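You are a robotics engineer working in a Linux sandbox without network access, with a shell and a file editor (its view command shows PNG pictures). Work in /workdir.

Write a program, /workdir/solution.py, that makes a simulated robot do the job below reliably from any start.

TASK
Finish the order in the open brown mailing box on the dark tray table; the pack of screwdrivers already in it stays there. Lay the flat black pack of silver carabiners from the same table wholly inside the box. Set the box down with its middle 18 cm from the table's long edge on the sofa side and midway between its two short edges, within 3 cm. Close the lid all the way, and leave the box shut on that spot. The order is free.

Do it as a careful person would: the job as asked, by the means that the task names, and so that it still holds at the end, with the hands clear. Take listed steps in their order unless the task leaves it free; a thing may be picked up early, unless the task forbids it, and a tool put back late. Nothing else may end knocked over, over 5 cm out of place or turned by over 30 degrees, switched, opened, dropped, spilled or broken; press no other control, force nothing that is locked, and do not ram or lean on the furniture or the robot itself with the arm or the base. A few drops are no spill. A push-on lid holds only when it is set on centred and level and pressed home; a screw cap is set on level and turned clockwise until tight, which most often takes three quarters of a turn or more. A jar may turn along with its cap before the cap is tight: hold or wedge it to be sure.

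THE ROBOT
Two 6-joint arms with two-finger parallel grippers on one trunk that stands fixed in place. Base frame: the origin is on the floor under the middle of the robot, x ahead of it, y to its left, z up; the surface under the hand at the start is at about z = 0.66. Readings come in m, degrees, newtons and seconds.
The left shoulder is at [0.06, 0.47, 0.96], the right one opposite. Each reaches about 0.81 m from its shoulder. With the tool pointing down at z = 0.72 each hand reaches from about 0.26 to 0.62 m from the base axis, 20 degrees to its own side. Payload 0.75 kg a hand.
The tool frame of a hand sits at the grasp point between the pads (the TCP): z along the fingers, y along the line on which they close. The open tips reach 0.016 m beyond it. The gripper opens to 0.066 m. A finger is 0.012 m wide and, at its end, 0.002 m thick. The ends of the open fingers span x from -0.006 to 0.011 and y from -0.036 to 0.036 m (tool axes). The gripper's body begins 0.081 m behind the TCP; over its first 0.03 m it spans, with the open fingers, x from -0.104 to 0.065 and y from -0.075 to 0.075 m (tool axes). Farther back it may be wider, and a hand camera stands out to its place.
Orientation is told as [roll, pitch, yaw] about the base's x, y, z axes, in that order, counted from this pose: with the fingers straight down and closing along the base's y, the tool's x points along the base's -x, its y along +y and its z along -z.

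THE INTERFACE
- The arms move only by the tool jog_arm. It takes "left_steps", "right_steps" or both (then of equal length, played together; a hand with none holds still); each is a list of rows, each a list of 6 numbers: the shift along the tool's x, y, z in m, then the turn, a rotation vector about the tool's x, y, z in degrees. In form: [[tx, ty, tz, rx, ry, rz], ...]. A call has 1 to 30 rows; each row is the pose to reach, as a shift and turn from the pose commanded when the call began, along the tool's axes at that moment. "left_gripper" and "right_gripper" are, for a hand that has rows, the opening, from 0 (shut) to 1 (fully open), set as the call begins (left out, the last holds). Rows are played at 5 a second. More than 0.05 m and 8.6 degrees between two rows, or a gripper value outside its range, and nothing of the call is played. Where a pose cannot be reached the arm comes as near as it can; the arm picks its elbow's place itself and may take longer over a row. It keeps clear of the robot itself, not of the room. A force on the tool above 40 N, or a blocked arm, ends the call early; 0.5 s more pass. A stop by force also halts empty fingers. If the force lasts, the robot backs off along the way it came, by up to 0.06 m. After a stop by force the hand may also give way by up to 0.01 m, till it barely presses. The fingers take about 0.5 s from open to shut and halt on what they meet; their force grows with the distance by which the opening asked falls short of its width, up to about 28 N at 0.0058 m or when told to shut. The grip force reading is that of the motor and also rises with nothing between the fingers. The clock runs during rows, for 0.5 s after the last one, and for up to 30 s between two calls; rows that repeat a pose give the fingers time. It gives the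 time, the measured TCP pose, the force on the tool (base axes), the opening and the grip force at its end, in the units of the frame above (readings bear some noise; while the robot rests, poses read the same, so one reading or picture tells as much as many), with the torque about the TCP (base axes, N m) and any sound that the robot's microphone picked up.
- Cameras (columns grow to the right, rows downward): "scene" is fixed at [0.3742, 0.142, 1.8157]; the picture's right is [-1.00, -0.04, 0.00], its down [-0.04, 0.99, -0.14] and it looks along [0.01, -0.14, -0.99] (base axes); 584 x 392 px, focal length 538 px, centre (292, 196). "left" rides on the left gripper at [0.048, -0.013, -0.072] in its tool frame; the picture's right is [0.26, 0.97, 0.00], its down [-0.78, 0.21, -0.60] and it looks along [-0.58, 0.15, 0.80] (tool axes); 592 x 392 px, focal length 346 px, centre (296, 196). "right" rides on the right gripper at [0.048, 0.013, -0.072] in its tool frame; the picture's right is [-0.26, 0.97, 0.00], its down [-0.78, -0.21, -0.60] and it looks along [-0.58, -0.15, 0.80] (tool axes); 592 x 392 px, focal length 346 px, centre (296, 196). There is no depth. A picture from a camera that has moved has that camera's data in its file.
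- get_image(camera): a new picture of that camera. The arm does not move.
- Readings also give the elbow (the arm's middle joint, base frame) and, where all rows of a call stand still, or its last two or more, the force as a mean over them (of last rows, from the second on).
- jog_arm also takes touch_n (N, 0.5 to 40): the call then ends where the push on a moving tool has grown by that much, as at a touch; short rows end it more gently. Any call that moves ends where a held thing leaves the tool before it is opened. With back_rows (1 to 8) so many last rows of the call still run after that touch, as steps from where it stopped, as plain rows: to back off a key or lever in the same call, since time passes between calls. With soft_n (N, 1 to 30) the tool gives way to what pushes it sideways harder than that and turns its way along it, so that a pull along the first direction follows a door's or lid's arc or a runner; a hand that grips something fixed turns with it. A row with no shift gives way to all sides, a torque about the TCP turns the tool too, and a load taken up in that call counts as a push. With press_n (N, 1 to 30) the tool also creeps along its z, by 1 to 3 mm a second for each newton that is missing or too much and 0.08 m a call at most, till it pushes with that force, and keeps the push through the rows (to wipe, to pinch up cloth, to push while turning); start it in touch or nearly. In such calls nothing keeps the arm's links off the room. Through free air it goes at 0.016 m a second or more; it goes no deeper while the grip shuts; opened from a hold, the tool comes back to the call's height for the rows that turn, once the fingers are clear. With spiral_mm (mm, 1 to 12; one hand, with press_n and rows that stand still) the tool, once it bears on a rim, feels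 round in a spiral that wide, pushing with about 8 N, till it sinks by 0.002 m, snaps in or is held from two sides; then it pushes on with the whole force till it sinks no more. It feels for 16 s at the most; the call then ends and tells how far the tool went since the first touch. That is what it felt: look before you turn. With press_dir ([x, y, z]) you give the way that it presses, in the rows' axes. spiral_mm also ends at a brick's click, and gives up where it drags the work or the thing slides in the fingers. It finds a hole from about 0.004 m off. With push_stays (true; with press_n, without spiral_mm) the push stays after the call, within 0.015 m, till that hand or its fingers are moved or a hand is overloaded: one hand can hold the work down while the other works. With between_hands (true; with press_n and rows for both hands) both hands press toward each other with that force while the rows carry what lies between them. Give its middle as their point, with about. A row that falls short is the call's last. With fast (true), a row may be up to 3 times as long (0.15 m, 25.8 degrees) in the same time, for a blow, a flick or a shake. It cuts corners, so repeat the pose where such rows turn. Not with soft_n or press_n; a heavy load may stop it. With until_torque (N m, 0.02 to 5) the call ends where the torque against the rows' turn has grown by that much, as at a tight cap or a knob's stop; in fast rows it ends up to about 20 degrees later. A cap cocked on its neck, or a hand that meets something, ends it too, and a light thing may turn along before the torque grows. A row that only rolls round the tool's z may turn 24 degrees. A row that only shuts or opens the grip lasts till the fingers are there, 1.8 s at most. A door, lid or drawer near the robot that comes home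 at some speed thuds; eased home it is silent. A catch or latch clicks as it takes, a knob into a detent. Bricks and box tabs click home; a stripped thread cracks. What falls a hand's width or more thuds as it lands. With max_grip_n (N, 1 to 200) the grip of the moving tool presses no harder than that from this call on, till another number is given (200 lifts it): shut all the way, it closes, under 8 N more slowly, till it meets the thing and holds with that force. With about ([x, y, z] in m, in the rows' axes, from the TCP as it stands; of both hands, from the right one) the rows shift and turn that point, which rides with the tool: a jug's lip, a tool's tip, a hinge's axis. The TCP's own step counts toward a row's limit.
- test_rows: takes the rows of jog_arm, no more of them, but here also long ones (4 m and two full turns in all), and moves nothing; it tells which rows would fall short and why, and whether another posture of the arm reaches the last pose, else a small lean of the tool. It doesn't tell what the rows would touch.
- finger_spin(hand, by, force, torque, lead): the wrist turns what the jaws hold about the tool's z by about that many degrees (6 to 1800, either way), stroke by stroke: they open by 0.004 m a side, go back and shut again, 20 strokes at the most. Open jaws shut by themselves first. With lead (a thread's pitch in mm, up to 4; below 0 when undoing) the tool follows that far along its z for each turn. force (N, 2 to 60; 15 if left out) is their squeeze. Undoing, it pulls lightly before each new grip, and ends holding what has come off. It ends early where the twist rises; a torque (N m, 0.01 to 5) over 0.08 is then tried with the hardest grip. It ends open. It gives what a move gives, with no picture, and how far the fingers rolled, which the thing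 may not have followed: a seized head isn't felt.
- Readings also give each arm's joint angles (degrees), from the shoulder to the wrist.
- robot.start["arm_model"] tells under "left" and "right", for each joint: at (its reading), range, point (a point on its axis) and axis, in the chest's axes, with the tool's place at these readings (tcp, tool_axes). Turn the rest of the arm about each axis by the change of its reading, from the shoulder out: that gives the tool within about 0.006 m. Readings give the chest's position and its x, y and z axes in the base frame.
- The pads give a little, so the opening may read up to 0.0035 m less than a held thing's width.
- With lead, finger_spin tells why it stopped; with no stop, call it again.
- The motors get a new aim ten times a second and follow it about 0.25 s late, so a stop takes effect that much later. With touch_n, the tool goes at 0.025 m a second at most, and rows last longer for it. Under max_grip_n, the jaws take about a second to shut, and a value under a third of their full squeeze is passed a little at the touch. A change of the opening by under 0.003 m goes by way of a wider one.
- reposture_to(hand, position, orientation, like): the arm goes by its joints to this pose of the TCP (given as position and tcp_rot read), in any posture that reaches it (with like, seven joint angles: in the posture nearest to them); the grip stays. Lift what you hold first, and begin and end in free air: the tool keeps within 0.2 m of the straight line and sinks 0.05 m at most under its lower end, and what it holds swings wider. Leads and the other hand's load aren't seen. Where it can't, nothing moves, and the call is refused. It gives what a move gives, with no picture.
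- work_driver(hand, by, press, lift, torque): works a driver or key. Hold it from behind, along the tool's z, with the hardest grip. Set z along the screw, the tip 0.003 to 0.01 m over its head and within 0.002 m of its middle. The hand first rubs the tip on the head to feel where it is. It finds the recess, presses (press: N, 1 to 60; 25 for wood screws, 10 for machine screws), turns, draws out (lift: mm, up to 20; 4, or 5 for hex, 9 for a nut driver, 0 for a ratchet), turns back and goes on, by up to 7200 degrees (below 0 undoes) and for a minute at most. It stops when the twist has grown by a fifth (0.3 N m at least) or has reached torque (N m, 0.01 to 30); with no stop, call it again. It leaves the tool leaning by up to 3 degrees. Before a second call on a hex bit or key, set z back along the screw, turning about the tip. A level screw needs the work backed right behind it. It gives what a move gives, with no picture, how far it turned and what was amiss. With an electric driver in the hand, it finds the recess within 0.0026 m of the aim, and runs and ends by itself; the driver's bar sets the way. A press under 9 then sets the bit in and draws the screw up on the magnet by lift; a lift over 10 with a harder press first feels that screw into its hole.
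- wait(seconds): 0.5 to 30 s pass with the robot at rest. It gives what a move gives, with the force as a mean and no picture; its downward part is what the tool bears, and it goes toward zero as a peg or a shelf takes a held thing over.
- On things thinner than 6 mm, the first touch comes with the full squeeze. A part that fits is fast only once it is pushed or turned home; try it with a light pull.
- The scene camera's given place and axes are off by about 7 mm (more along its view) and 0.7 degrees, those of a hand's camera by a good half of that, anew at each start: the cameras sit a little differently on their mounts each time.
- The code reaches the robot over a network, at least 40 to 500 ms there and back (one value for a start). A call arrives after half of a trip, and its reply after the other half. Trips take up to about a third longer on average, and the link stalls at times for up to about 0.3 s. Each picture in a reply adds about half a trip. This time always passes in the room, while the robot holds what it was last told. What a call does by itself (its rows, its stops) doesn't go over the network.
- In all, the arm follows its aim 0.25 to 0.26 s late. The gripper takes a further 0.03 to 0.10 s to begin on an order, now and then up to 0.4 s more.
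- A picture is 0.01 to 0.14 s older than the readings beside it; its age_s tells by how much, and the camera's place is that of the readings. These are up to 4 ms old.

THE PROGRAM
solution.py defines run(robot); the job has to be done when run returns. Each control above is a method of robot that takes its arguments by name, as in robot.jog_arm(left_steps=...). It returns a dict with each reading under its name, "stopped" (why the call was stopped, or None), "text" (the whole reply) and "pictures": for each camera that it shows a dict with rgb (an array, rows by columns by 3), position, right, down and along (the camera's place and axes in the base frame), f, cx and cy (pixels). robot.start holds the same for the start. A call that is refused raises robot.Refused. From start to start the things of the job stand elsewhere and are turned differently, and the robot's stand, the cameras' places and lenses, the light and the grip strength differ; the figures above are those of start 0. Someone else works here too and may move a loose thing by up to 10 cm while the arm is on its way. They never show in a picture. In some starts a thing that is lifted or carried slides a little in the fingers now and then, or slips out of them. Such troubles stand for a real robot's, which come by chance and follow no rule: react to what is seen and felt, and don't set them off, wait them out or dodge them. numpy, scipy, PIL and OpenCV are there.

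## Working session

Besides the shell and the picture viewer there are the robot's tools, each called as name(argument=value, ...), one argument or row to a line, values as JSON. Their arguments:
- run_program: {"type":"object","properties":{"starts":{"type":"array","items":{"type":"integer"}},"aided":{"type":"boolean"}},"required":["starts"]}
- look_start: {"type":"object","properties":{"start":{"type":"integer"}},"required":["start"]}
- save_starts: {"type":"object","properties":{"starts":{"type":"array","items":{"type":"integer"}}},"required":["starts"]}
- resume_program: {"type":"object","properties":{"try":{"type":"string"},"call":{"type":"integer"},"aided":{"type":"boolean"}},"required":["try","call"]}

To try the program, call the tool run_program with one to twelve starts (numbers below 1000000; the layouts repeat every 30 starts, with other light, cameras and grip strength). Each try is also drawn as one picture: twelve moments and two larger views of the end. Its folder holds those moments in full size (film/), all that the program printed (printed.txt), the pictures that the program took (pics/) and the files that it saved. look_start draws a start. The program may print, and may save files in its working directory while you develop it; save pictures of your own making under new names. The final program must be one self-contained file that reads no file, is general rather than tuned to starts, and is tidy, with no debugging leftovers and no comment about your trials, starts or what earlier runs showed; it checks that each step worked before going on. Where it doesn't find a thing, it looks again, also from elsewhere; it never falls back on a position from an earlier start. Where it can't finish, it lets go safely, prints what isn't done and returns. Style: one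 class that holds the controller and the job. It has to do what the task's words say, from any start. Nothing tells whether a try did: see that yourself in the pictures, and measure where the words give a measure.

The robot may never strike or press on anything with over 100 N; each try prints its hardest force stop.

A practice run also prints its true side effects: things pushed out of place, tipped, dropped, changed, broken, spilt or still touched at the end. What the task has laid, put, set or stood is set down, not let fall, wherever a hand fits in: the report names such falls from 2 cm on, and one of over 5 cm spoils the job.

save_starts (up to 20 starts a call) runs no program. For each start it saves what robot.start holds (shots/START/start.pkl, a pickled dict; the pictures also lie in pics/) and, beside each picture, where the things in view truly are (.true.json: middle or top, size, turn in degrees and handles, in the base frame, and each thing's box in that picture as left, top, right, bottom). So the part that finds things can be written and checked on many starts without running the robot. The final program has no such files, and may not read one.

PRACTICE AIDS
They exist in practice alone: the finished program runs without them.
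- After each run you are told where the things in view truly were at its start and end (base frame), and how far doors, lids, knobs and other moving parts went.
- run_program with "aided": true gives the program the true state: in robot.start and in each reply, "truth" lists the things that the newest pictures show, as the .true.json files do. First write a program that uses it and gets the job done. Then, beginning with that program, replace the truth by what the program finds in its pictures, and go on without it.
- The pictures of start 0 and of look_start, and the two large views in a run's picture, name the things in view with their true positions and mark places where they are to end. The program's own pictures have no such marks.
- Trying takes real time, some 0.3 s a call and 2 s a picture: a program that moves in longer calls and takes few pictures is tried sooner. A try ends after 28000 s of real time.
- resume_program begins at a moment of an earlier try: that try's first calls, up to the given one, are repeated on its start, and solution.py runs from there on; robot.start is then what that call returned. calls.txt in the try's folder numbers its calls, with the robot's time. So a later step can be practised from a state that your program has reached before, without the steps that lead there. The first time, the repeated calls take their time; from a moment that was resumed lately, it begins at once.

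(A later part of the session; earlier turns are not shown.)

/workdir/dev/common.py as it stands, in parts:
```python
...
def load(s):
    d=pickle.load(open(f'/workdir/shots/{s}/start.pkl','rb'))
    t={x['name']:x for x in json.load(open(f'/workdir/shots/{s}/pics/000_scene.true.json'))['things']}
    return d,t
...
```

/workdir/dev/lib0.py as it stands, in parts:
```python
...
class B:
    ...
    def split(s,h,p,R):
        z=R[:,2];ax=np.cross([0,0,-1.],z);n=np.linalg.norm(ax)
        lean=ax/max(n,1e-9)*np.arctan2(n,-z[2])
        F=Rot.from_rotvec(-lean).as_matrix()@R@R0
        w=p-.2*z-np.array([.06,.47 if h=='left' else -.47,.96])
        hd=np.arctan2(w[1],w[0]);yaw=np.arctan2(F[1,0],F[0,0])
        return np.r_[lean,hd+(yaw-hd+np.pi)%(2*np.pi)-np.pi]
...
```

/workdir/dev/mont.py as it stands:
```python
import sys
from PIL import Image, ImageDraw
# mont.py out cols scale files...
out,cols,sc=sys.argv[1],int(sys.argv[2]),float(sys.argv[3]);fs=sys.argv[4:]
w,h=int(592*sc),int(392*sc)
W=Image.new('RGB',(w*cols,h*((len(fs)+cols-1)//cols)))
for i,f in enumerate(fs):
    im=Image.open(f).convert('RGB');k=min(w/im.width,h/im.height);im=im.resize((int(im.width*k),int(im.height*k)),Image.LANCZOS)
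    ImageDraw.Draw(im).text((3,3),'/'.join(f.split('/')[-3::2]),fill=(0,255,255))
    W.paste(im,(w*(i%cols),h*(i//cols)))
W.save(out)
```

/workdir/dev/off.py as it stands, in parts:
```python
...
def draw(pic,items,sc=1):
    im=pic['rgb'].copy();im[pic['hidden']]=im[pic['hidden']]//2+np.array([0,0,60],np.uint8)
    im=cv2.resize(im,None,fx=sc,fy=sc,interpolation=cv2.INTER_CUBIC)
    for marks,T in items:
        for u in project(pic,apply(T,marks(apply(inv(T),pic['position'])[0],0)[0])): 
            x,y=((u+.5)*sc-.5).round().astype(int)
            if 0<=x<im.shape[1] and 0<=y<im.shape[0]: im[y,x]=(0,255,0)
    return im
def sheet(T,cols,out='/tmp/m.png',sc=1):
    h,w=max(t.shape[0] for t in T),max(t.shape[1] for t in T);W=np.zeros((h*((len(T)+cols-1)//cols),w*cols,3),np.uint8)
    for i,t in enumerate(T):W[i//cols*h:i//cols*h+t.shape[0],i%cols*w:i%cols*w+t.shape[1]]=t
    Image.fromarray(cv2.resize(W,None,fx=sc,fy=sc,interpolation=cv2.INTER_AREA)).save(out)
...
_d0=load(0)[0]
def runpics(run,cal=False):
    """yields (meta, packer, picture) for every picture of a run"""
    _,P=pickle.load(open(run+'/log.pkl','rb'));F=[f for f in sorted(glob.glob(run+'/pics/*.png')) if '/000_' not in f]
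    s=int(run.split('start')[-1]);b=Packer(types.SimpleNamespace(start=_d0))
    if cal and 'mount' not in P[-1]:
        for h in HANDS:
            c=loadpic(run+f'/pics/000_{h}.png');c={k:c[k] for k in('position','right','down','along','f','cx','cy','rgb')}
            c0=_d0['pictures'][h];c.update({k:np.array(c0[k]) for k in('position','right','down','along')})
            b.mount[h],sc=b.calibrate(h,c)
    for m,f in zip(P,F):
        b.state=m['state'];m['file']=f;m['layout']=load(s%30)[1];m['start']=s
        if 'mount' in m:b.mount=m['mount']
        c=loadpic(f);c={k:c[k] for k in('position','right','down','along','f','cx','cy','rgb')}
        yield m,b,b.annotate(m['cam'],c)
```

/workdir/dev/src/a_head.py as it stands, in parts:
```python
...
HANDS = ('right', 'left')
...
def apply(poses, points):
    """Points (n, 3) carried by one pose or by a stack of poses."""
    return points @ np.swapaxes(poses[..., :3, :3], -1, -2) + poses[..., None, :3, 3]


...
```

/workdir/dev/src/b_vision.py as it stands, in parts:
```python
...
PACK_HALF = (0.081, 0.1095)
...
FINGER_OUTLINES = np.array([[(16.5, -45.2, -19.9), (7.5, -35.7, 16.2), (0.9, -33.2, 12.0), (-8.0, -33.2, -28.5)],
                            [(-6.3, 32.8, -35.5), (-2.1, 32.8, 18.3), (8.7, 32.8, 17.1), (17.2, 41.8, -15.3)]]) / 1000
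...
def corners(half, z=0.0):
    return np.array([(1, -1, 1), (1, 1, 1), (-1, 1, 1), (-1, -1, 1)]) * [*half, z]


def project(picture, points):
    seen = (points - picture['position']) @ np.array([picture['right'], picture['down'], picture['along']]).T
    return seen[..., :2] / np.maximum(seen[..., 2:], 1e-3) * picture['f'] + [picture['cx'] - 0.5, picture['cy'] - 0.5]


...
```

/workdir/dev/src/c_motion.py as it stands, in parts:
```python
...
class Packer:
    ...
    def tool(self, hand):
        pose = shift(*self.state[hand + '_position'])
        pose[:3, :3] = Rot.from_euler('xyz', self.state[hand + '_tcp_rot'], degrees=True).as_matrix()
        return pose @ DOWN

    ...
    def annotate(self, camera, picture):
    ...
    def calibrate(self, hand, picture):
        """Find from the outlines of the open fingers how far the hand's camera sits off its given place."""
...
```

```bash
cd /workdir; grep -v '^$' runs/014_start26/printed.txt | cut -c1-220 | head -90
```

```text
* 0 mount [-0.0002 -0.0023  0.0033] 0.737 
* 0 mount [0.0031 0.0016 0.0019] 0.629 
  #1 t5 right to [ 0.24 -0.5   1.1 ] err mm [-2.  -2.1  0.3] 1.1 deg F [10.4, 0.0, 7.0] op 0.066 
  repost 5.9 None [0.2387, -0.4998, 1.1003] [0.2, 0.1, -0.1]
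  #3 t11 left to [0.24 0.5  1.1 ] err mm [-4.2  1.5 -1.4] 1.4 deg F [10.6, 0.6, 5.9] op 0.066 
  repost 11.8 None [0.2376, 0.5, 1.0969] [-0.4, 0.5, 0.0]
* 5 platform [-0.014  0.     0.   ] 0.599 [-0.0021  0.0002  0.0158] 
* 6 box [0.505 -0.012 0.660 y-1 t0] 0.748 1.000 ERR [2. 3. 0.] yaw -0.6
* 6 pack [0.302 -0.049 0.660 y-4 t0] 0.771 1.000 ERR [2. 7. 0.] yaw -1.3
* 6 plan 1.666 carry_pack right [0.041 -0.035 0.016 y90 t164] [0.285 -0.049 0.660 y-1 t0] 
  #8 t29 right to [ 0.343 -0.059  0.778] err mm [-1.7 -3.6 -7.9] 0.6 deg F [0.1, 0.7, 4.6] op 0.056 
* 9 sight [0.304 -0.066 0.657 y-3 t6] 0.688 0.525 right ERR [  4. -10.   2.] yaw 0.0
* 9 off [-0.2773 29.9386 95.2025] 
  #10 t32 right to [ 0.341 -0.099  0.706] err mm [-0.   0.9  3.8] 0.2 deg F [2.7, 5.3, 4.1] op 0.056 
  #11 t34 right to [ 0.341 -0.099  0.706] err mm [-0.1 -0.1 -0.5] 0.2 deg F [0.6, 3.6, 3.5] op 0.056 
* 12 sight [0.303 -0.061 0.658 y-2 t6] 0.570 0.327 right ERR [ 3. -4.  3.] yaw 0.7
* 12 off [ 0.7695 -5.3078 26.0949] 
  #13 t37 right to [ 0.342 -0.097  0.675] err mm [3.  2.9 7.1] 1.8 deg F [-13.9, -21.8, 18.1] op 0.0561 
* 14 sight [0.302 -0.062 0.657 y-2 t6] 0.480 0.293 right ERR [ 2. -6.  2.] yaw 0.7
* 14 off [3.6693 3.5982 5.0073] 
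  #15 t41 right to [ 0.341 -0.098  0.674] err mm [3.2 4.6 9.7] 2.0 deg F [-10.0, -14.7, 16.0] op 0.056 
* 16 sight [0.302 -0.061 0.657 y-2 t6] 0.490 0.293 right ERR [ 3. -5.  2.] yaw 0.9
* 16 off [2.8367 2.4847 5.2186] 
  #17 t45 right to [ 0.342 -0.097  0.674] err mm [4.4 3.9 7.9] 1.9 deg F [7.4, 11.5, 12.3] op 0.0564 
* 18 sight [0.303 -0.063 0.659 y-3 t7] 0.486 0.303 right ERR [ 4. -8.  1.] yaw 0.3
* 18 off [2.1485 5.2636 5.5946] 
  #19 t50 right to [ 0.343 -0.099  0.673] err mm [ 2.   8.3 13.4] 2.4 deg F [-15.2, -16.6, 20.8] op 0.056 
* 20 sight [0.303 -0.064 0.659 y-3 t7] 0.507 0.321 right ERR [ 2. -8.  1.] yaw 0.0
* 20 off [ 0.9211  7.3268 10.7135] 
  #21 t51 right to [ 0.345 -0.091  0.704] err mm [ 1.2 -5.8 -7. ] 0.9 deg F [11.3, 18.6, -10.7] op 0.056 
  #22 t52 right to [ 0.345 -0.096  0.705] err mm [-1.8 -2.8 -1.9] 0.9 deg F [-3.4, -5.2, -7.5] op 0.056 
  #23 t53 right to [ 0.345 -0.096  0.705] err mm [1.1 2.1 0.5] 0.8 deg F [4.5, 7.8, -8.0] op 0.056 
  #24 t54 right to [ 0.345 -0.096  0.705] err mm [1.4 0.8 1.8] 0.2 deg F [-12.7, -19.6, 6.8] op 0.056 
* 25 sight [0.304 -0.061 0.659 y-3 t5] 0.568 0.364 right ERR [ 3. -6.  3.] yaw 0.1
* 25 off [ 3.3521  0.0142 27.6161] 
  #26 t58 right to [ 0.343 -0.098  0.675] err mm [4.8 4.7 7.7] 2.0 deg F [3.0, 5.1, 12.5] op 0.056 
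* 27 sight [0.302 -0.065 0.658 y-2 t8] 0.482 0.309 right ERR [ 2. -9.  0.] yaw 0.9
* 27 off [4.7735 6.0359 7.5558] 
  #28 t62 right to [ 0.348 -0.093  0.703] err mm [ 0.5 -0.4 -0.6] 0.6 deg F [10.6, 17.3, -11.2] op 0.056 
  #29 t63 right to [ 0.344 -0.096  0.704] err mm [ 1.1 -3.  -0.8] 0.7 deg F [-13.4, -19.0, 6.2] op 0.056 
  #30 t64 right to [ 0.344 -0.096  0.704] err mm [ 0.8 -0.8  0.5] 0.2 deg F [-10.5, -17.7, 4.8] op 0.056 
  #32 t67 right to [ 0.345 -0.097  0.74 ] err mm [ 0.9  1.5 -1.5] 0.2 deg F [11.1, 15.8, -9.3] op 0.056 
  #33 t74 right to [ 0.24 -0.5   1.1 ] err mm [-2.   3.2  2.6] 0.3 deg F [10.3, 0.6, 7.2] op 0.056 
  repost 74.8 None [0.2392, -0.4989, 1.101] [-0.2, -0.1, 0.3]
* 35 box [0.514 -0.020 0.660 y-1 t0] 0.736 1.000 ERR [  4. -10.   0.] yaw -0.8
* 35 pack [0.305 -0.061 0.660 y-4 t0] 0.779 1.000 ERR [ 4. -6.  0.] yaw -1.3
* 35 plan 1.389 carry_pack right [0.041 -0.035 0.016 y90 t164] [0.294 -0.060 0.660 y-1 t0] 
  #37 t88 right to [ 0.345 -0.07   0.778] err mm [-5.7 -4.6 -5.2] 1.2 deg F [-4.5, -7.0, 4.5] op 0.056 
* 38 sight [0.304 -0.064 0.657 y-2 t6] 0.699 0.490 right ERR [ 4. -9.  3.] yaw 0.5
* 38 off [ 0.1021 14.9645 95.8602] 
  #39 t90 right to [ 0.342 -0.097  0.707] err mm [0.9 5.  2.5] 0.5 deg F [1.4, 2.5, 5.1] op 0.056 
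  #40 t91 right to [ 0.342 -0.097  0.707] err mm [2.4 6.1 2. ] 0.9 deg F [3.9, 7.4, -8.1] op 0.056 
  #41 t92 right to [ 0.342 -0.097  0.707] err mm [2.4 3.7 2.3] 0.8 deg F [9.9, 16.8, -10.1] op 0.056 
* 42 sight [0.303 -0.061 0.658 y-3 t6] 0.597 0.333 right ERR [ 3. -6.  2.] yaw 0.3
* 42 off [ 2.5372  0.7107 31.0918] 
  #43 t96 right to [ 0.342 -0.097  0.674] err mm [1.7 4.2 7.3] 0.9 deg F [-12.3, -18.5, 15.9] op 0.0564 
* 44 sight [0.304 -0.059 0.659 y-3 t5] 0.485 0.288 right ERR [ 3. -4.  3.] yaw 0.3
* 44 off [1.6848 2.2694 2.6614] 
* 46 sight [0.304 -0.059 0.657 y-1 t7] 0.500 0.262 right ERR [ 2. -5.  3.] yaw 1.9
* 46 slant [-5.3625 -3.9365  0.    ] 0.003 
  #47 t104 right to [ 0.336 -0.091  0.702] err mm [-1.7 -2.9 -3.8] 0.9 deg F [12.1, 18.2, -14.1] op 0.0407 
TRUE lifted {'caraback': ([0.291, -0.055, 0.679], -3.0, 6, [0.66, 0.697]), 'mailibox': ([0.51, -0.01, 0.704], -90.0, 0, [0.66, 0.748]), 'maililid': 100.0}
  #50 t116 right to [ 0.298 -0.022  0.807] err mm [-2.8 -1.6  0. ] 0.5 deg F [8.0, 18.7, -8.8] op 0.0398 
TRUE turned {'caraback': ([0.337, -0.041, 0.769], 179.0, 48, [0.678, 0.859]), 'mailibox': ([0.515, -0.01, 0.704], -90.0, 0, [0.66, 0.748]), 'maililid': 100.0}
  #52 t120 right to [ 0.455 -0.021  0.807] err mm [ 0.3 -0.7 -1.7] 0.4 deg F [-18.3, -19.8, -0.9] op 0.0398 
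TRUE above {'caraback': ([0.498, -0.04, 0.768], 179.0, 47, [0.678, 0.858]), 'mailibox': ([0.714, 0.009, 0.589], -82.0, 64, [0.47, 0.708]), 'maililid': 26.6}
  #55 t123 right to [ 0.478 -0.022  0.796] err mm [-0.  -0.6 -1.1] 0.5 deg F [18.0, 22.3, -9.5] op 0.0398 
  #56 t124 right to [ 0.478 -0.022  0.761] err mm [-0.7 -0.7  3.6] 0.4 deg F [-9.2, -13.2, 4.7] op 0.0396 
  #57 t126 right to [ 0.46  -0.022  0.751] err mm [ 0.2 -0.3  1.6] 0.9 deg F [16.1, 19.2, -11.1] op 0.0395 
  #58 t128 right to [ 0.466 -0.022  0.73 ] err mm [-0.5 -0.7  2.8] 0.6 deg F [-17.5, -19.6, 4.4] op 0.0394 
  #59 t129 right to [ 0.472 -0.022  0.722] err mm [ 0.3 -1.   1.4] 0.6 deg F [-21.1, -20.9, 3.8] op 0.0393 
TRUE in {'caraback': ([0.514, -0.052, 0.702], 179.0, 16, [0.66, 0.744]), 'mailibox': ([0.714, 0.009, 0.589], -82.0, 64, [0.47, 0.708]), 'maililid': 26.6}
  TEXT 61 ["stopped in row 6 (right hand): the force on the tool changed by as much as was asked; the commanded pose now lies on the row's line, as far along as the tool got"]
  #61 t131 right to [ 0.472 -0.022  0.692] err mm [ 0.4 -0.2 23.2] 0.3 deg F [-7.3, -7.1, -0.4] op 0.0392 STOP
TRUE down {'caraback': ([0.514, -0.052, 0.695], 179.0, 13, [0.66, 0.73]), 'mailibox': ([0.714, 0.009, 0.589], -82.0, 64, [0.47, 0.708]), 'maililid': 26.6}
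  #64 t135 right to [ 0.472 -0.022  0.75 ] err mm [ 6.7  7.4 24.7] 2.6 deg F [20.0, 22.0, -7.7] op 0.0492 
TRUE released {'caraback': ([0.514, -0.049, 0.667], 180.0, 0, [0.66, 0.673]), 'mailibox': ([0.714, 0.009, 0.589], -82.0, 64, [0.47, 0.708]), 'maililid': 26.6}
  #67 t143 right to [ 0.24 -0.5   1.1 ] err mm [-0.7 -3.   3.1] 2.1 deg F [9.9, -0.4, 6.8] op 0.0492 
  repost 144.1 None [0.2399, -0.5001, 1.1011] [0.3, -0.5, -0.2]
* 69 box [0.549 -0.123 0.660 y0 t0] 0.192 1.000 ERR [-165. -132.    0.] yaw -8.0
Traceback (most recent call last):
  File "solution.py", line 867, in run
    try:experiment(spy)
        ~~~~~~~~~~^^^^^
  File "solution.py", line 871, in experiment
    def experiment(r): Dev(r).run()
                       ~~~~~~~~~~^^
  File "solution.py", line 800, in run
    self.fill_box()
    ~~~~~~~~~~~~~^^
```

View /workdir/runs/014_start26/film.png

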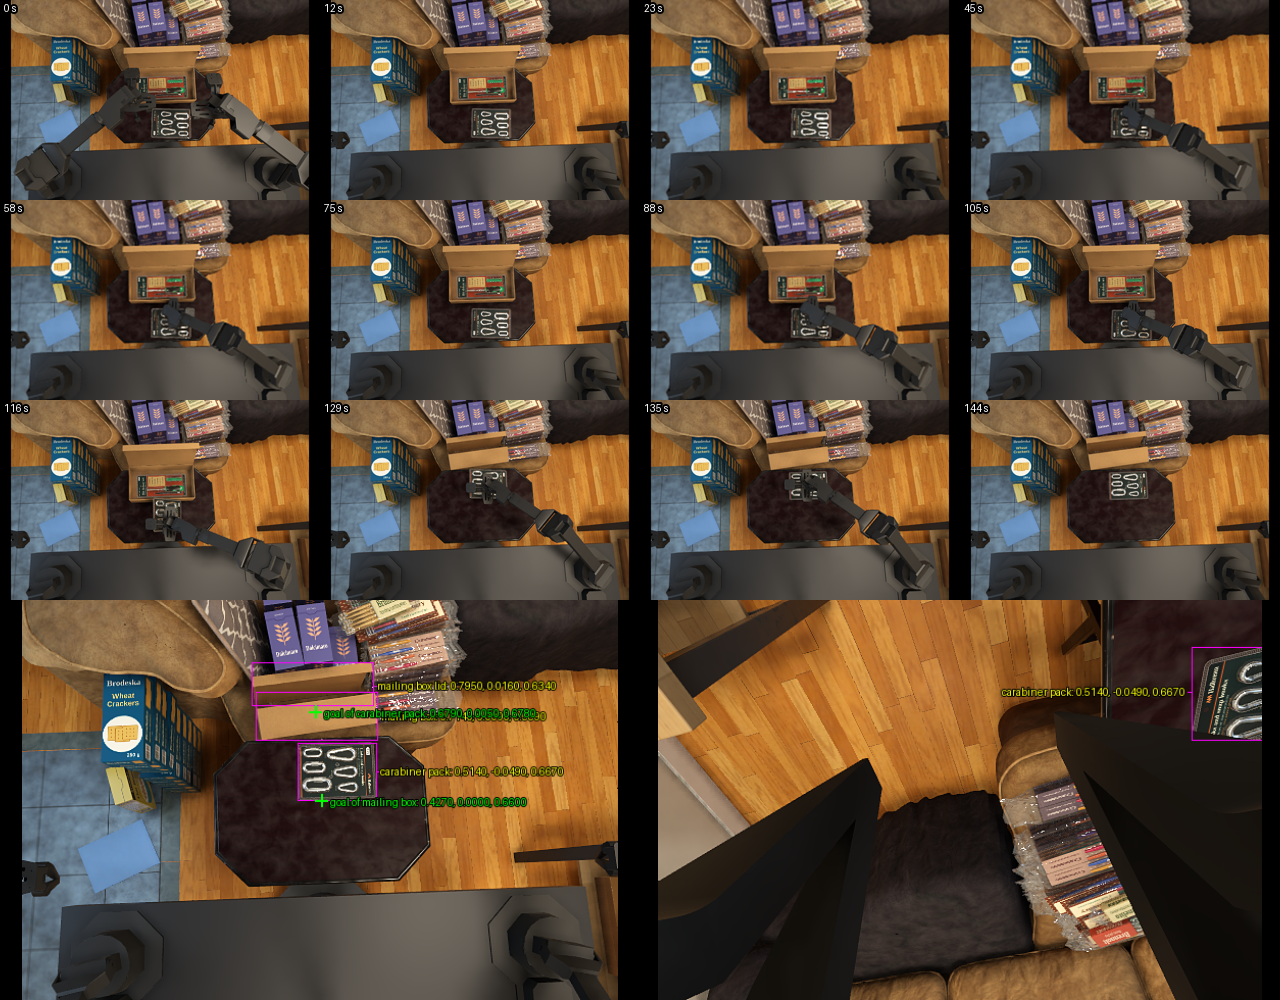

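```bash
cd /workdir; grep -v '^$' runs/014_start17/printed.txt | grep -E "plan|TRUE|TEXT|slant|off" | cut -c1-170 | head -50
```

```text
* 6 plan 0.960 carry_pack left [0.041 -0.040 0.016 y90 t180] [0.316 -0.010 0.660 y180 t0] 
* 10 off [ -0.2845  21.5369 121.9628] 
* 14 off [ 5.7577 -3.7009 14.7418] 
* 18 off [-1.854   0.0943 28.7102] 
* 20 off [-1.5984 -4.0761 17.8725] 
* 22 off [-2.3127 -1.3448 18.9422] 
* 24 off [-1.6126 -3.1517 16.3627] 
* 26 off [-2.2585 -2.956  17.296 ] 
* 28 off [-2.1784 -1.356  16.0588] 
* 35 plan 1.123 carry_pack left [0.041 -0.039 0.016 y-90 t164] [0.334 -0.071 0.660 y-180 t0] 
* 39 off [-24.1077   1.0888 116.2981] 
* 43 off [ 0.1693  2.8098 28.1654] 
* 45 off [-0.8829  1.1477  7.297 ] 
* 47 off [-0.6165  0.8422  7.7536] 
* 49 off [-0.7043  2.5276  7.6435] 
* 51 off [-0.2032  2.2568  7.5464] 
* 53 off [-0.7581  1.5719  7.6601] 
* 55 off [-0.3993  1.5102  7.5048] 
* 62 plan 1.858 carry_pack left [0.041 -0.041 0.016 y-90 t156] [0.339 -0.100 0.660 y-179 t0] 
* 66 off [-30.4455   7.1717 107.5824] 
* 70 off [-0.5537  0.2952 22.2052] 
* 78 plan 1.977 carry_pack left [0.041 -0.041 0.016 y-90 t156] [0.338 -0.105 0.660 y-179 t0] 
* 82 off [-26.1938   8.2635 108.1452] 
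* 86 off [ 6.1415  5.2001 28.2033] 
* 90 off [-1.1849 -5.0037 21.8609] 
* 92 off [-1.8477  3.0149  6.7332] 
* 94 off [-2.1663  3.7148  5.9948] 
* 96 off [-2.0956  3.4407  6.0802] 
* 98 off [-2.0353  3.8015  5.9113] 
* 100 off [-1.694   2.1383  6.1152] 
* 107 plan 2.132 drag_pack right [0.041 -0.040 0.016 y90 t180] [0.338 -0.086 0.660 y-179 t0] 
* 110 off [-25.1555  78.2179 109.891 ] 
* 115 off [11.7322  7.4618 23.0677] 
* 118 off [-2.401 -1.489 30.73 ] 
* 120 off [ 0.2444 -2.7832  2.0512] 
* 128 plan 2.364 drag_pack right [0.041 -0.040 0.016 y90 t180] [0.344 -0.078 0.660 y-179 t0] 
* 131 off [-37.8441  73.274  113.4395] 
* 135 off [ 8.9881  7.4845 27.7702] 
* 139 off [-3.675  -3.7487 31.3815] 
* 141 off [ 0.9628 -3.713   0.7265] 
* 149 plan 2.905 carry_pack left [0.041 -0.041 0.016 y-90 t156] [0.365 -0.094 0.660 y-179 t0] 
* 153 off [-56.796   -6.3259 107.4734] 
* 164 plan 2.876 carry_pack left [0.041 -0.041 0.016 y-90 t156] [0.365 -0.093 0.660 y-179 t0] 
* 168 off [-57.0156  -5.5555 108.8204] 
* 173 off [ 4.576   0.2699 26.8425] 
* 181 plan 3.448 drag_pack right [0.041 -0.040 0.016 y90 t180] [0.354 -0.104 0.660 y-179 t0] 
* 184 off [-54.1242  62.158  109.629 ] 
* 189 off [ 9.1037  8.0551 26.4384] 
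* 192 off [-0.1647 -3.0139 28.4549] 
* 194 off [ 1.3772 -1.2411 -0.4069] 
```

```bash
cd /workdir/dev; P=../runs/014_start26/pics; python3 mont.py /tmp/m.png 2 1 $P/042_right.png $P/044_right.png $P/046_right.png $P/054_right.png
```

```text
Traceback (most recent call last):
  File "/workdir/dev/mont.py", line 8, in <module>
    im=Image.open(f).convert('RGB');k=min(w/im.width,h/im.height);im=im.resize((int(im.width*k),int(im.height*k)),Image.LANCZOS)
       ~~~~~~~~~~^^^
FileNotFoundError: [Errno 2] No such file or directory: '../runs/014_start26/pics/042_right.png'
```

View /tmp/m.png

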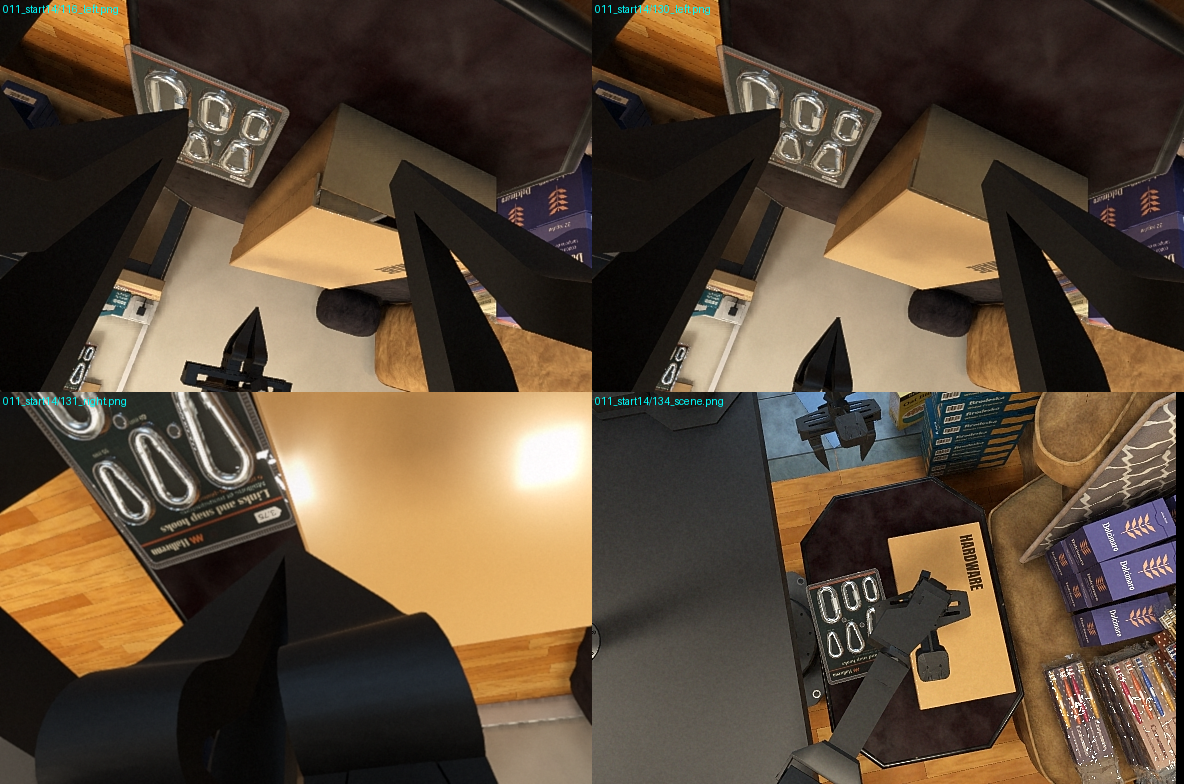

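```bash
cd /workdir/dev; cat > v.py <<'E'
from off import *
# v.py cols scale run:n,n,n ...
T=[]
for a in sys.argv[3:]:
    run,ns=a.split(':');ns=[int(x) for x in ns.split(',')]
    for m,b,p in runpics(glob.glob('../runs/'+run.replace('_','_start'))[0],only=ns):
        it=[({'box':box_marks}.get(t,pack_marks),x[0]) for t,x in m.get('fits',[])]
        im=draw(p,it);cv2.putText(im,f"{run} {m['n']} {m['tag']}",(4,14),0,.45,(0,255,255));T.append(im)
sheet(T,int(sys.argv[1]),sc=float(sys.argv[2]))
E
sed -i 's/def runpics(run,cal=False):/def runpics(run,cal=False,only=None):/; s/^        b.state=m\[/        if only is not None and not (only(m) if callable(only) else m["n"] in only):continue\n        b.state=m[/' off.py
python3 v.py 3 .9 014_26:42,44,46 014_17:18,28,55,120,141,194; grep -v '^$' ../runs/014_start17/printed.txt | sed -n 1,34p | cut -c1-170
```

```text
* 0 mount [0.0009 0.0006 0.0013] 0.694 
* 0 mount [-0.0027 -0.0012  0.0029] 0.663 
  #1 t6 right to [ 0.24 -0.5   1.1 ] err mm [-2.3 -2.1 -3.2] 1.3 deg F [11.5, -0.9, 6.4] op 0.0659 
  repost 6.5 None [0.238, -0.5004, 1.0966] [0.3, 0.3, 0.1]
  #3 t10 left to [0.24 0.5  1.1 ] err mm [-1.   2.5 -1.1] 0.8 deg F [11.8, 0.7, 6.1] op 0.0659 
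  repost 11.3 None [0.2393, 0.5003, 1.0989] [-0.2, 0.0, 0.0]
* 5 platform [0.0034 0.     0.    ] 0.662 [ 0.0017  0.0009 -0.0059] 
* 6 box [0.504 0.040 0.660 y-0 t0] 0.731 1.000 ERR [-1.  3.  0.] yaw -0.3
* 6 pack [0.314 -0.010 0.660 y-179 t0] 0.782 1.000 ERR [-0.  5.  0.] yaw -0.2
* 6 plan 0.960 carry_pack left [0.041 -0.040 0.016 y90 t180] [0.316 -0.010 0.660 y180 t0] 
  #9 t30 left to [ 0.273 -0.001  0.786] err mm [-1.3  2.  -7.2] 0.8 deg F [2.6, -3.5, 5.9] op 0.056 
* 10 sight [0.319 -0.002 0.642 y179 t7] 0.615 0.330 left ERR [  6.  14. -16.] yaw -1.8
* 10 off [ -0.2845  21.5369 121.9628] 
  #11 t33 left to [0.276 0.033 0.688] err mm [-0.5  3.1  1.8] 0.2 deg F [-1.9, 6.3, 4.5] op 0.056 
  #12 t34 left to [0.276 0.033 0.688] err mm [-0.7  2.8 -2. ] 0.5 deg F [-5.9, 16.1, 6.5] op 0.056 
  #13 t35 left to [0.276 0.033 0.688] err mm [-0.4 -0.9  0.1] 0.4 deg F [-0.3, 0.7, -4.9] op 0.056 
* 14 sight [0.321 -0.008 0.651 y-179 t6] 0.639 0.229 left ERR [ 7.  6. -3.] yaw 0.1
* 14 off [ 5.7577 -3.7009 14.7418] 
  #15 t37 left to [0.276 0.032 0.701] err mm [-3.4  7.1 -8.5] 1.5 deg F [7.3, -14.6, -10.5] op 0.056 
  #16 t38 left to [0.283 0.028 0.701] err mm [-0.6  1.1 -2. ] 0.5 deg F [-9.2, 16.0, 6.4] op 0.056 
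  #17 t39 left to [0.283 0.028 0.701] err mm [ 1.   0.6 -0.6] 0.5 deg F [3.3, -6.4, -8.9] op 0.056 
* 18 sight [0.320 -0.009 0.651 y-179 t5] 0.613 0.227 left ERR [ 6.  5. -5.] yaw 0.5
* 18 off [-1.854   0.0943 28.7102] 
  #19 t42 left to [0.279 0.029 0.668] err mm [ 7.7 -8.1 23.2] 1.4 deg F [2.2, -1.2, 32.4] op 0.0549 
* 20 sight [0.323 -0.020 0.650 y-180 t7] 0.627 0.214 left ERR [ 6.  4. -3.] yaw -1.8
* 20 off [-1.5984 -4.0761 17.8725] 
  #21 t45 left to [0.283 0.019 0.669] err mm [ 8.3 -7.2 22.3] 2.4 deg F [-9.7, 23.0, 27.8] op 0.0553 
* 22 sight [0.328 -0.028 0.652 y-178 t5] 0.630 0.215 left ERR [ 6.  5. -4.] yaw 0.6
* 22 off [-2.3127 -1.3448 18.9422] 
  #23 t47 left to [0.287 0.011 0.668] err mm [ 6.4 -6.8 22.3] 1.7 deg F [4.0, -4.7, 26.8] op 0.0553 
* 24 sight [0.330 -0.038 0.653 y-180 t6] 0.640 0.211 left ERR [ 6.  4. -2.] yaw -1.8
* 24 off [-1.6126 -3.1517 16.3627] 
  #25 t50 left to [0.29  0.002 0.67 ] err mm [ 6.9 -5.3 20.7] 1.9 deg F [-9.8, 22.9, 25.1] op 0.0555 
* 26 sight [0.332 -0.045 0.652 y-180 t6] 0.630 0.208 left ERR [ 7.  4. -2.] yaw -1.8
```

View /tmp/m.png

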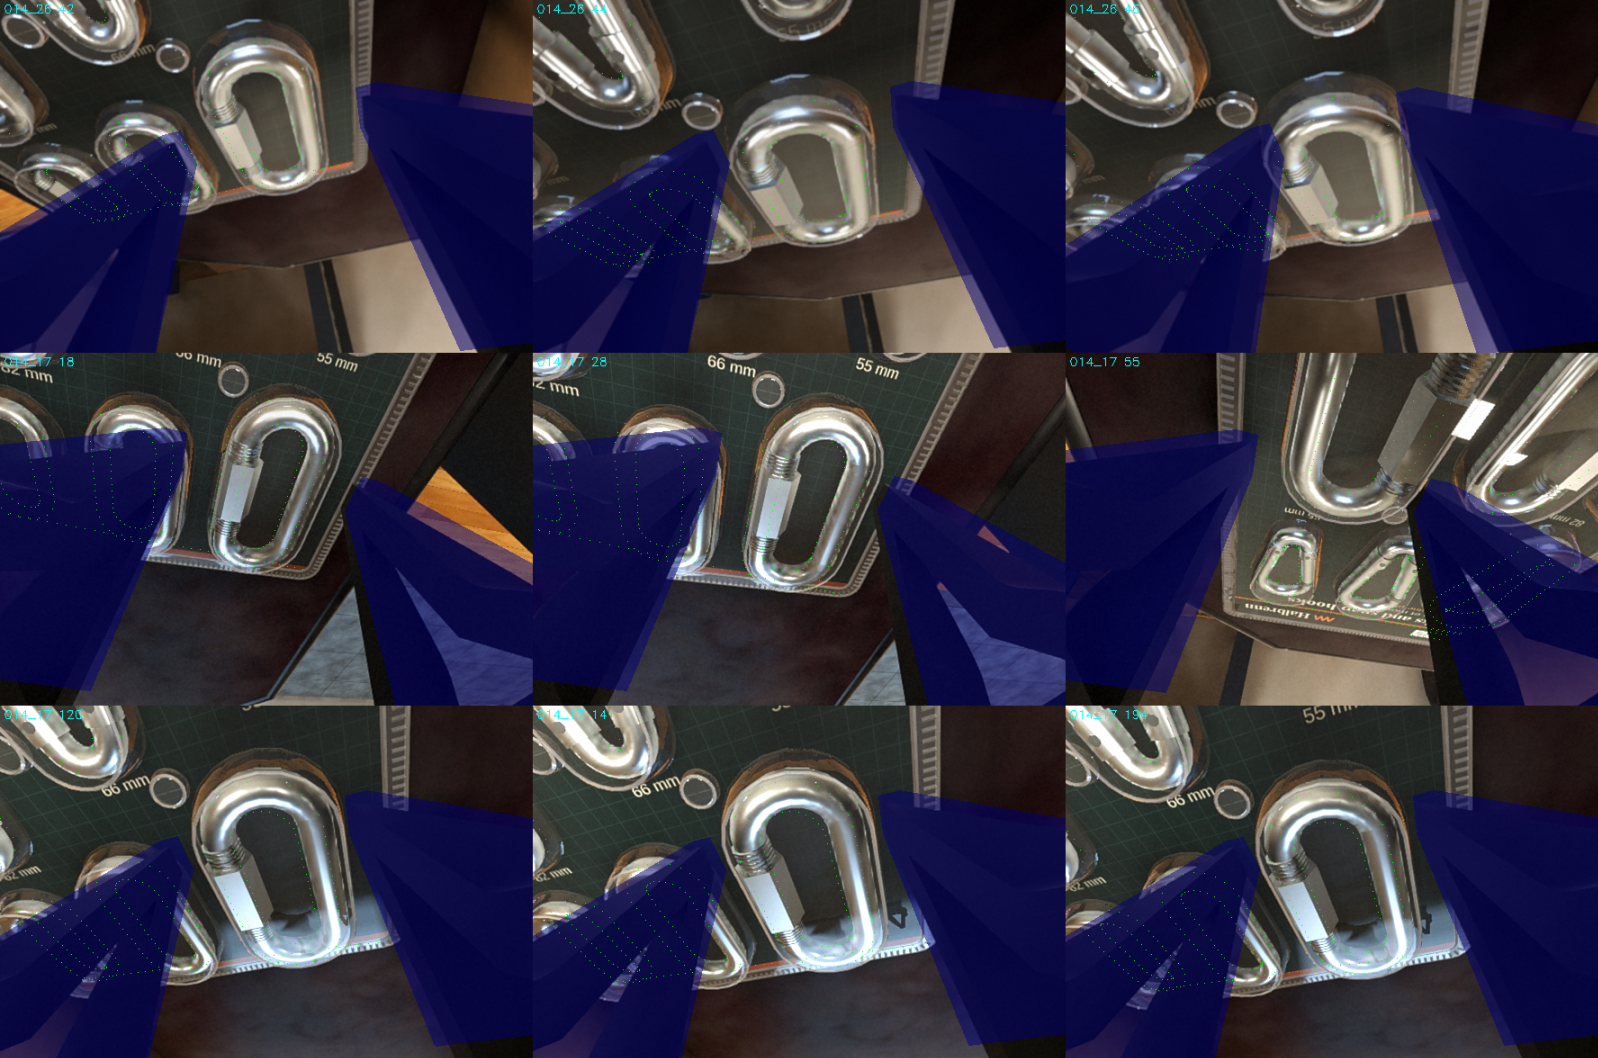

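```bash
cd /workdir/dev; cat > c1.py <<'E'
from off import *
T=[]
for s in map(int,sys.argv[1:]):
    d,t=load(s);b=Packer(types.SimpleNamespace(start=d))
    for h in HANDS:
        b.mount[h],sc=b.calibrate(h,b.annotate(h,d['pictures'][h]));p=b.annotate(h,d['pictures'][h])
        im=(255*(p['rgb']/255)**.55).astype(np.uint8)
        O=FINGER_OUTLINES if h=='right' else FINGER_OUTLINES[:,::-1]*[1,-1,1]
        for o in O: cv2.polylines(im,[project(p,apply(b.tool(h),o)).round().astype(np.int32)],False,(0,255,0))
        cv2.putText(im,f"{s} {h} {(b.mount[h]*1000).round(1)} {sc:.2f} f{p['f']:.0f}",(4,14),0,.5,(0,255,255));T.append(im)
sheet(T,2)
E
python3 c1.py 17 26; grep -v '^$' ../runs/008_start27/printed.txt | grep -E "====| 2[3-9]\.[0-9] None" | sed 's/.*cmd.*F/F/' | awk '{print $(NF-2),$(NF-1),$NF}' | tr '\n' ';'
```

```text
grasp [0.005, -0.003];grasp [-0.0475, -0.018];0.0 26.2 None;0.0 26.4 None;grasp [-0.0475, -0.006];grasp [0.041, -0.037];grasp [-0.0095, -0.048];0.0 25.7 None;
```

View /tmp/m.png

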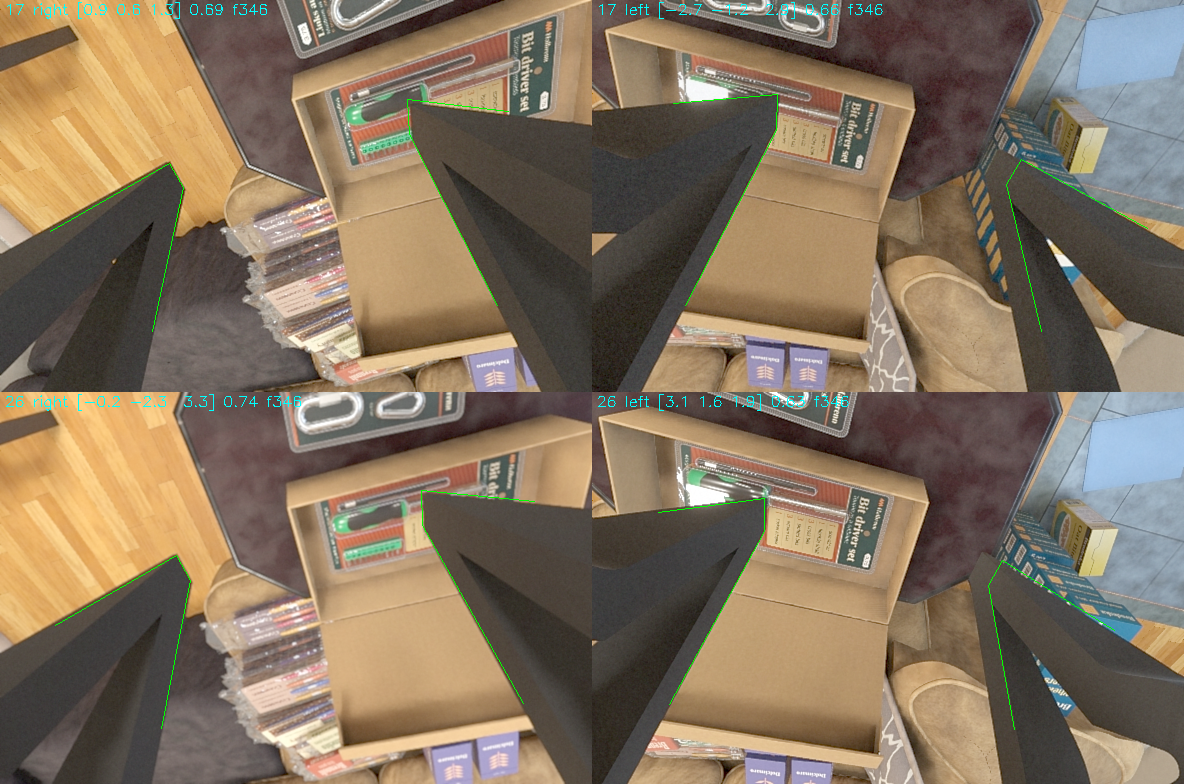

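```bash
cd /workdir/dev; cat > m1.py <<'E'
from off import *
D=pickle.load(open('packs.pkl','rb'))
for run in('014_start17','014_start26'):
    for m,b,p in runpics('../runs/'+run,only=lambda m:m['cam']!='scene' and m.get('fits')):
        f=m['fits'][0][1]
        if f[1]>.45:D.append((p,f[:3]))
pickle.dump(D,open('packs2.pkl','wb'))
def rect(p,T,res=.0004):
    x,y=np.meshgrid(np.arange(-.09,.09,res),np.arange(.118,-.118,-res))
    uv=project(p,apply(T,np.dstack([x,y,0*x+.001]))).astype(np.float32)
    im=cv2.remap((255*(p['rgb']/255)**.6).astype(np.uint8),uv,None,cv2.INTER_CUBIC);im[cv2.remap(p['hidden'].astype(np.uint8),uv,None,0)>0]=0
    c=((corners(PACK_HALF)[:,:2]*[1,-1]+[.09,.118])/res).astype(np.int32);cv2.polylines(im,[c],True,(0,255,0));return im
o=np.argsort([-f[2] for p,f in D]);print(len(D),o[:8],[round(D[i][1][2],2) for i in o[:8]])
sheet([rect(D[i][0],D[i][1][0]) for i in o[[0,1,2,4,6,9]]],3)
E
python3 m1.py
```

```text
74 [32 36  2 42 46 13 31 24] [np.float64(0.88), np.float64(0.81), np.float64(0.72), np.float64(0.66), np.float64(0.61), np.float64(0.59), np.float64(0.58), np.float64(0.57)]
```

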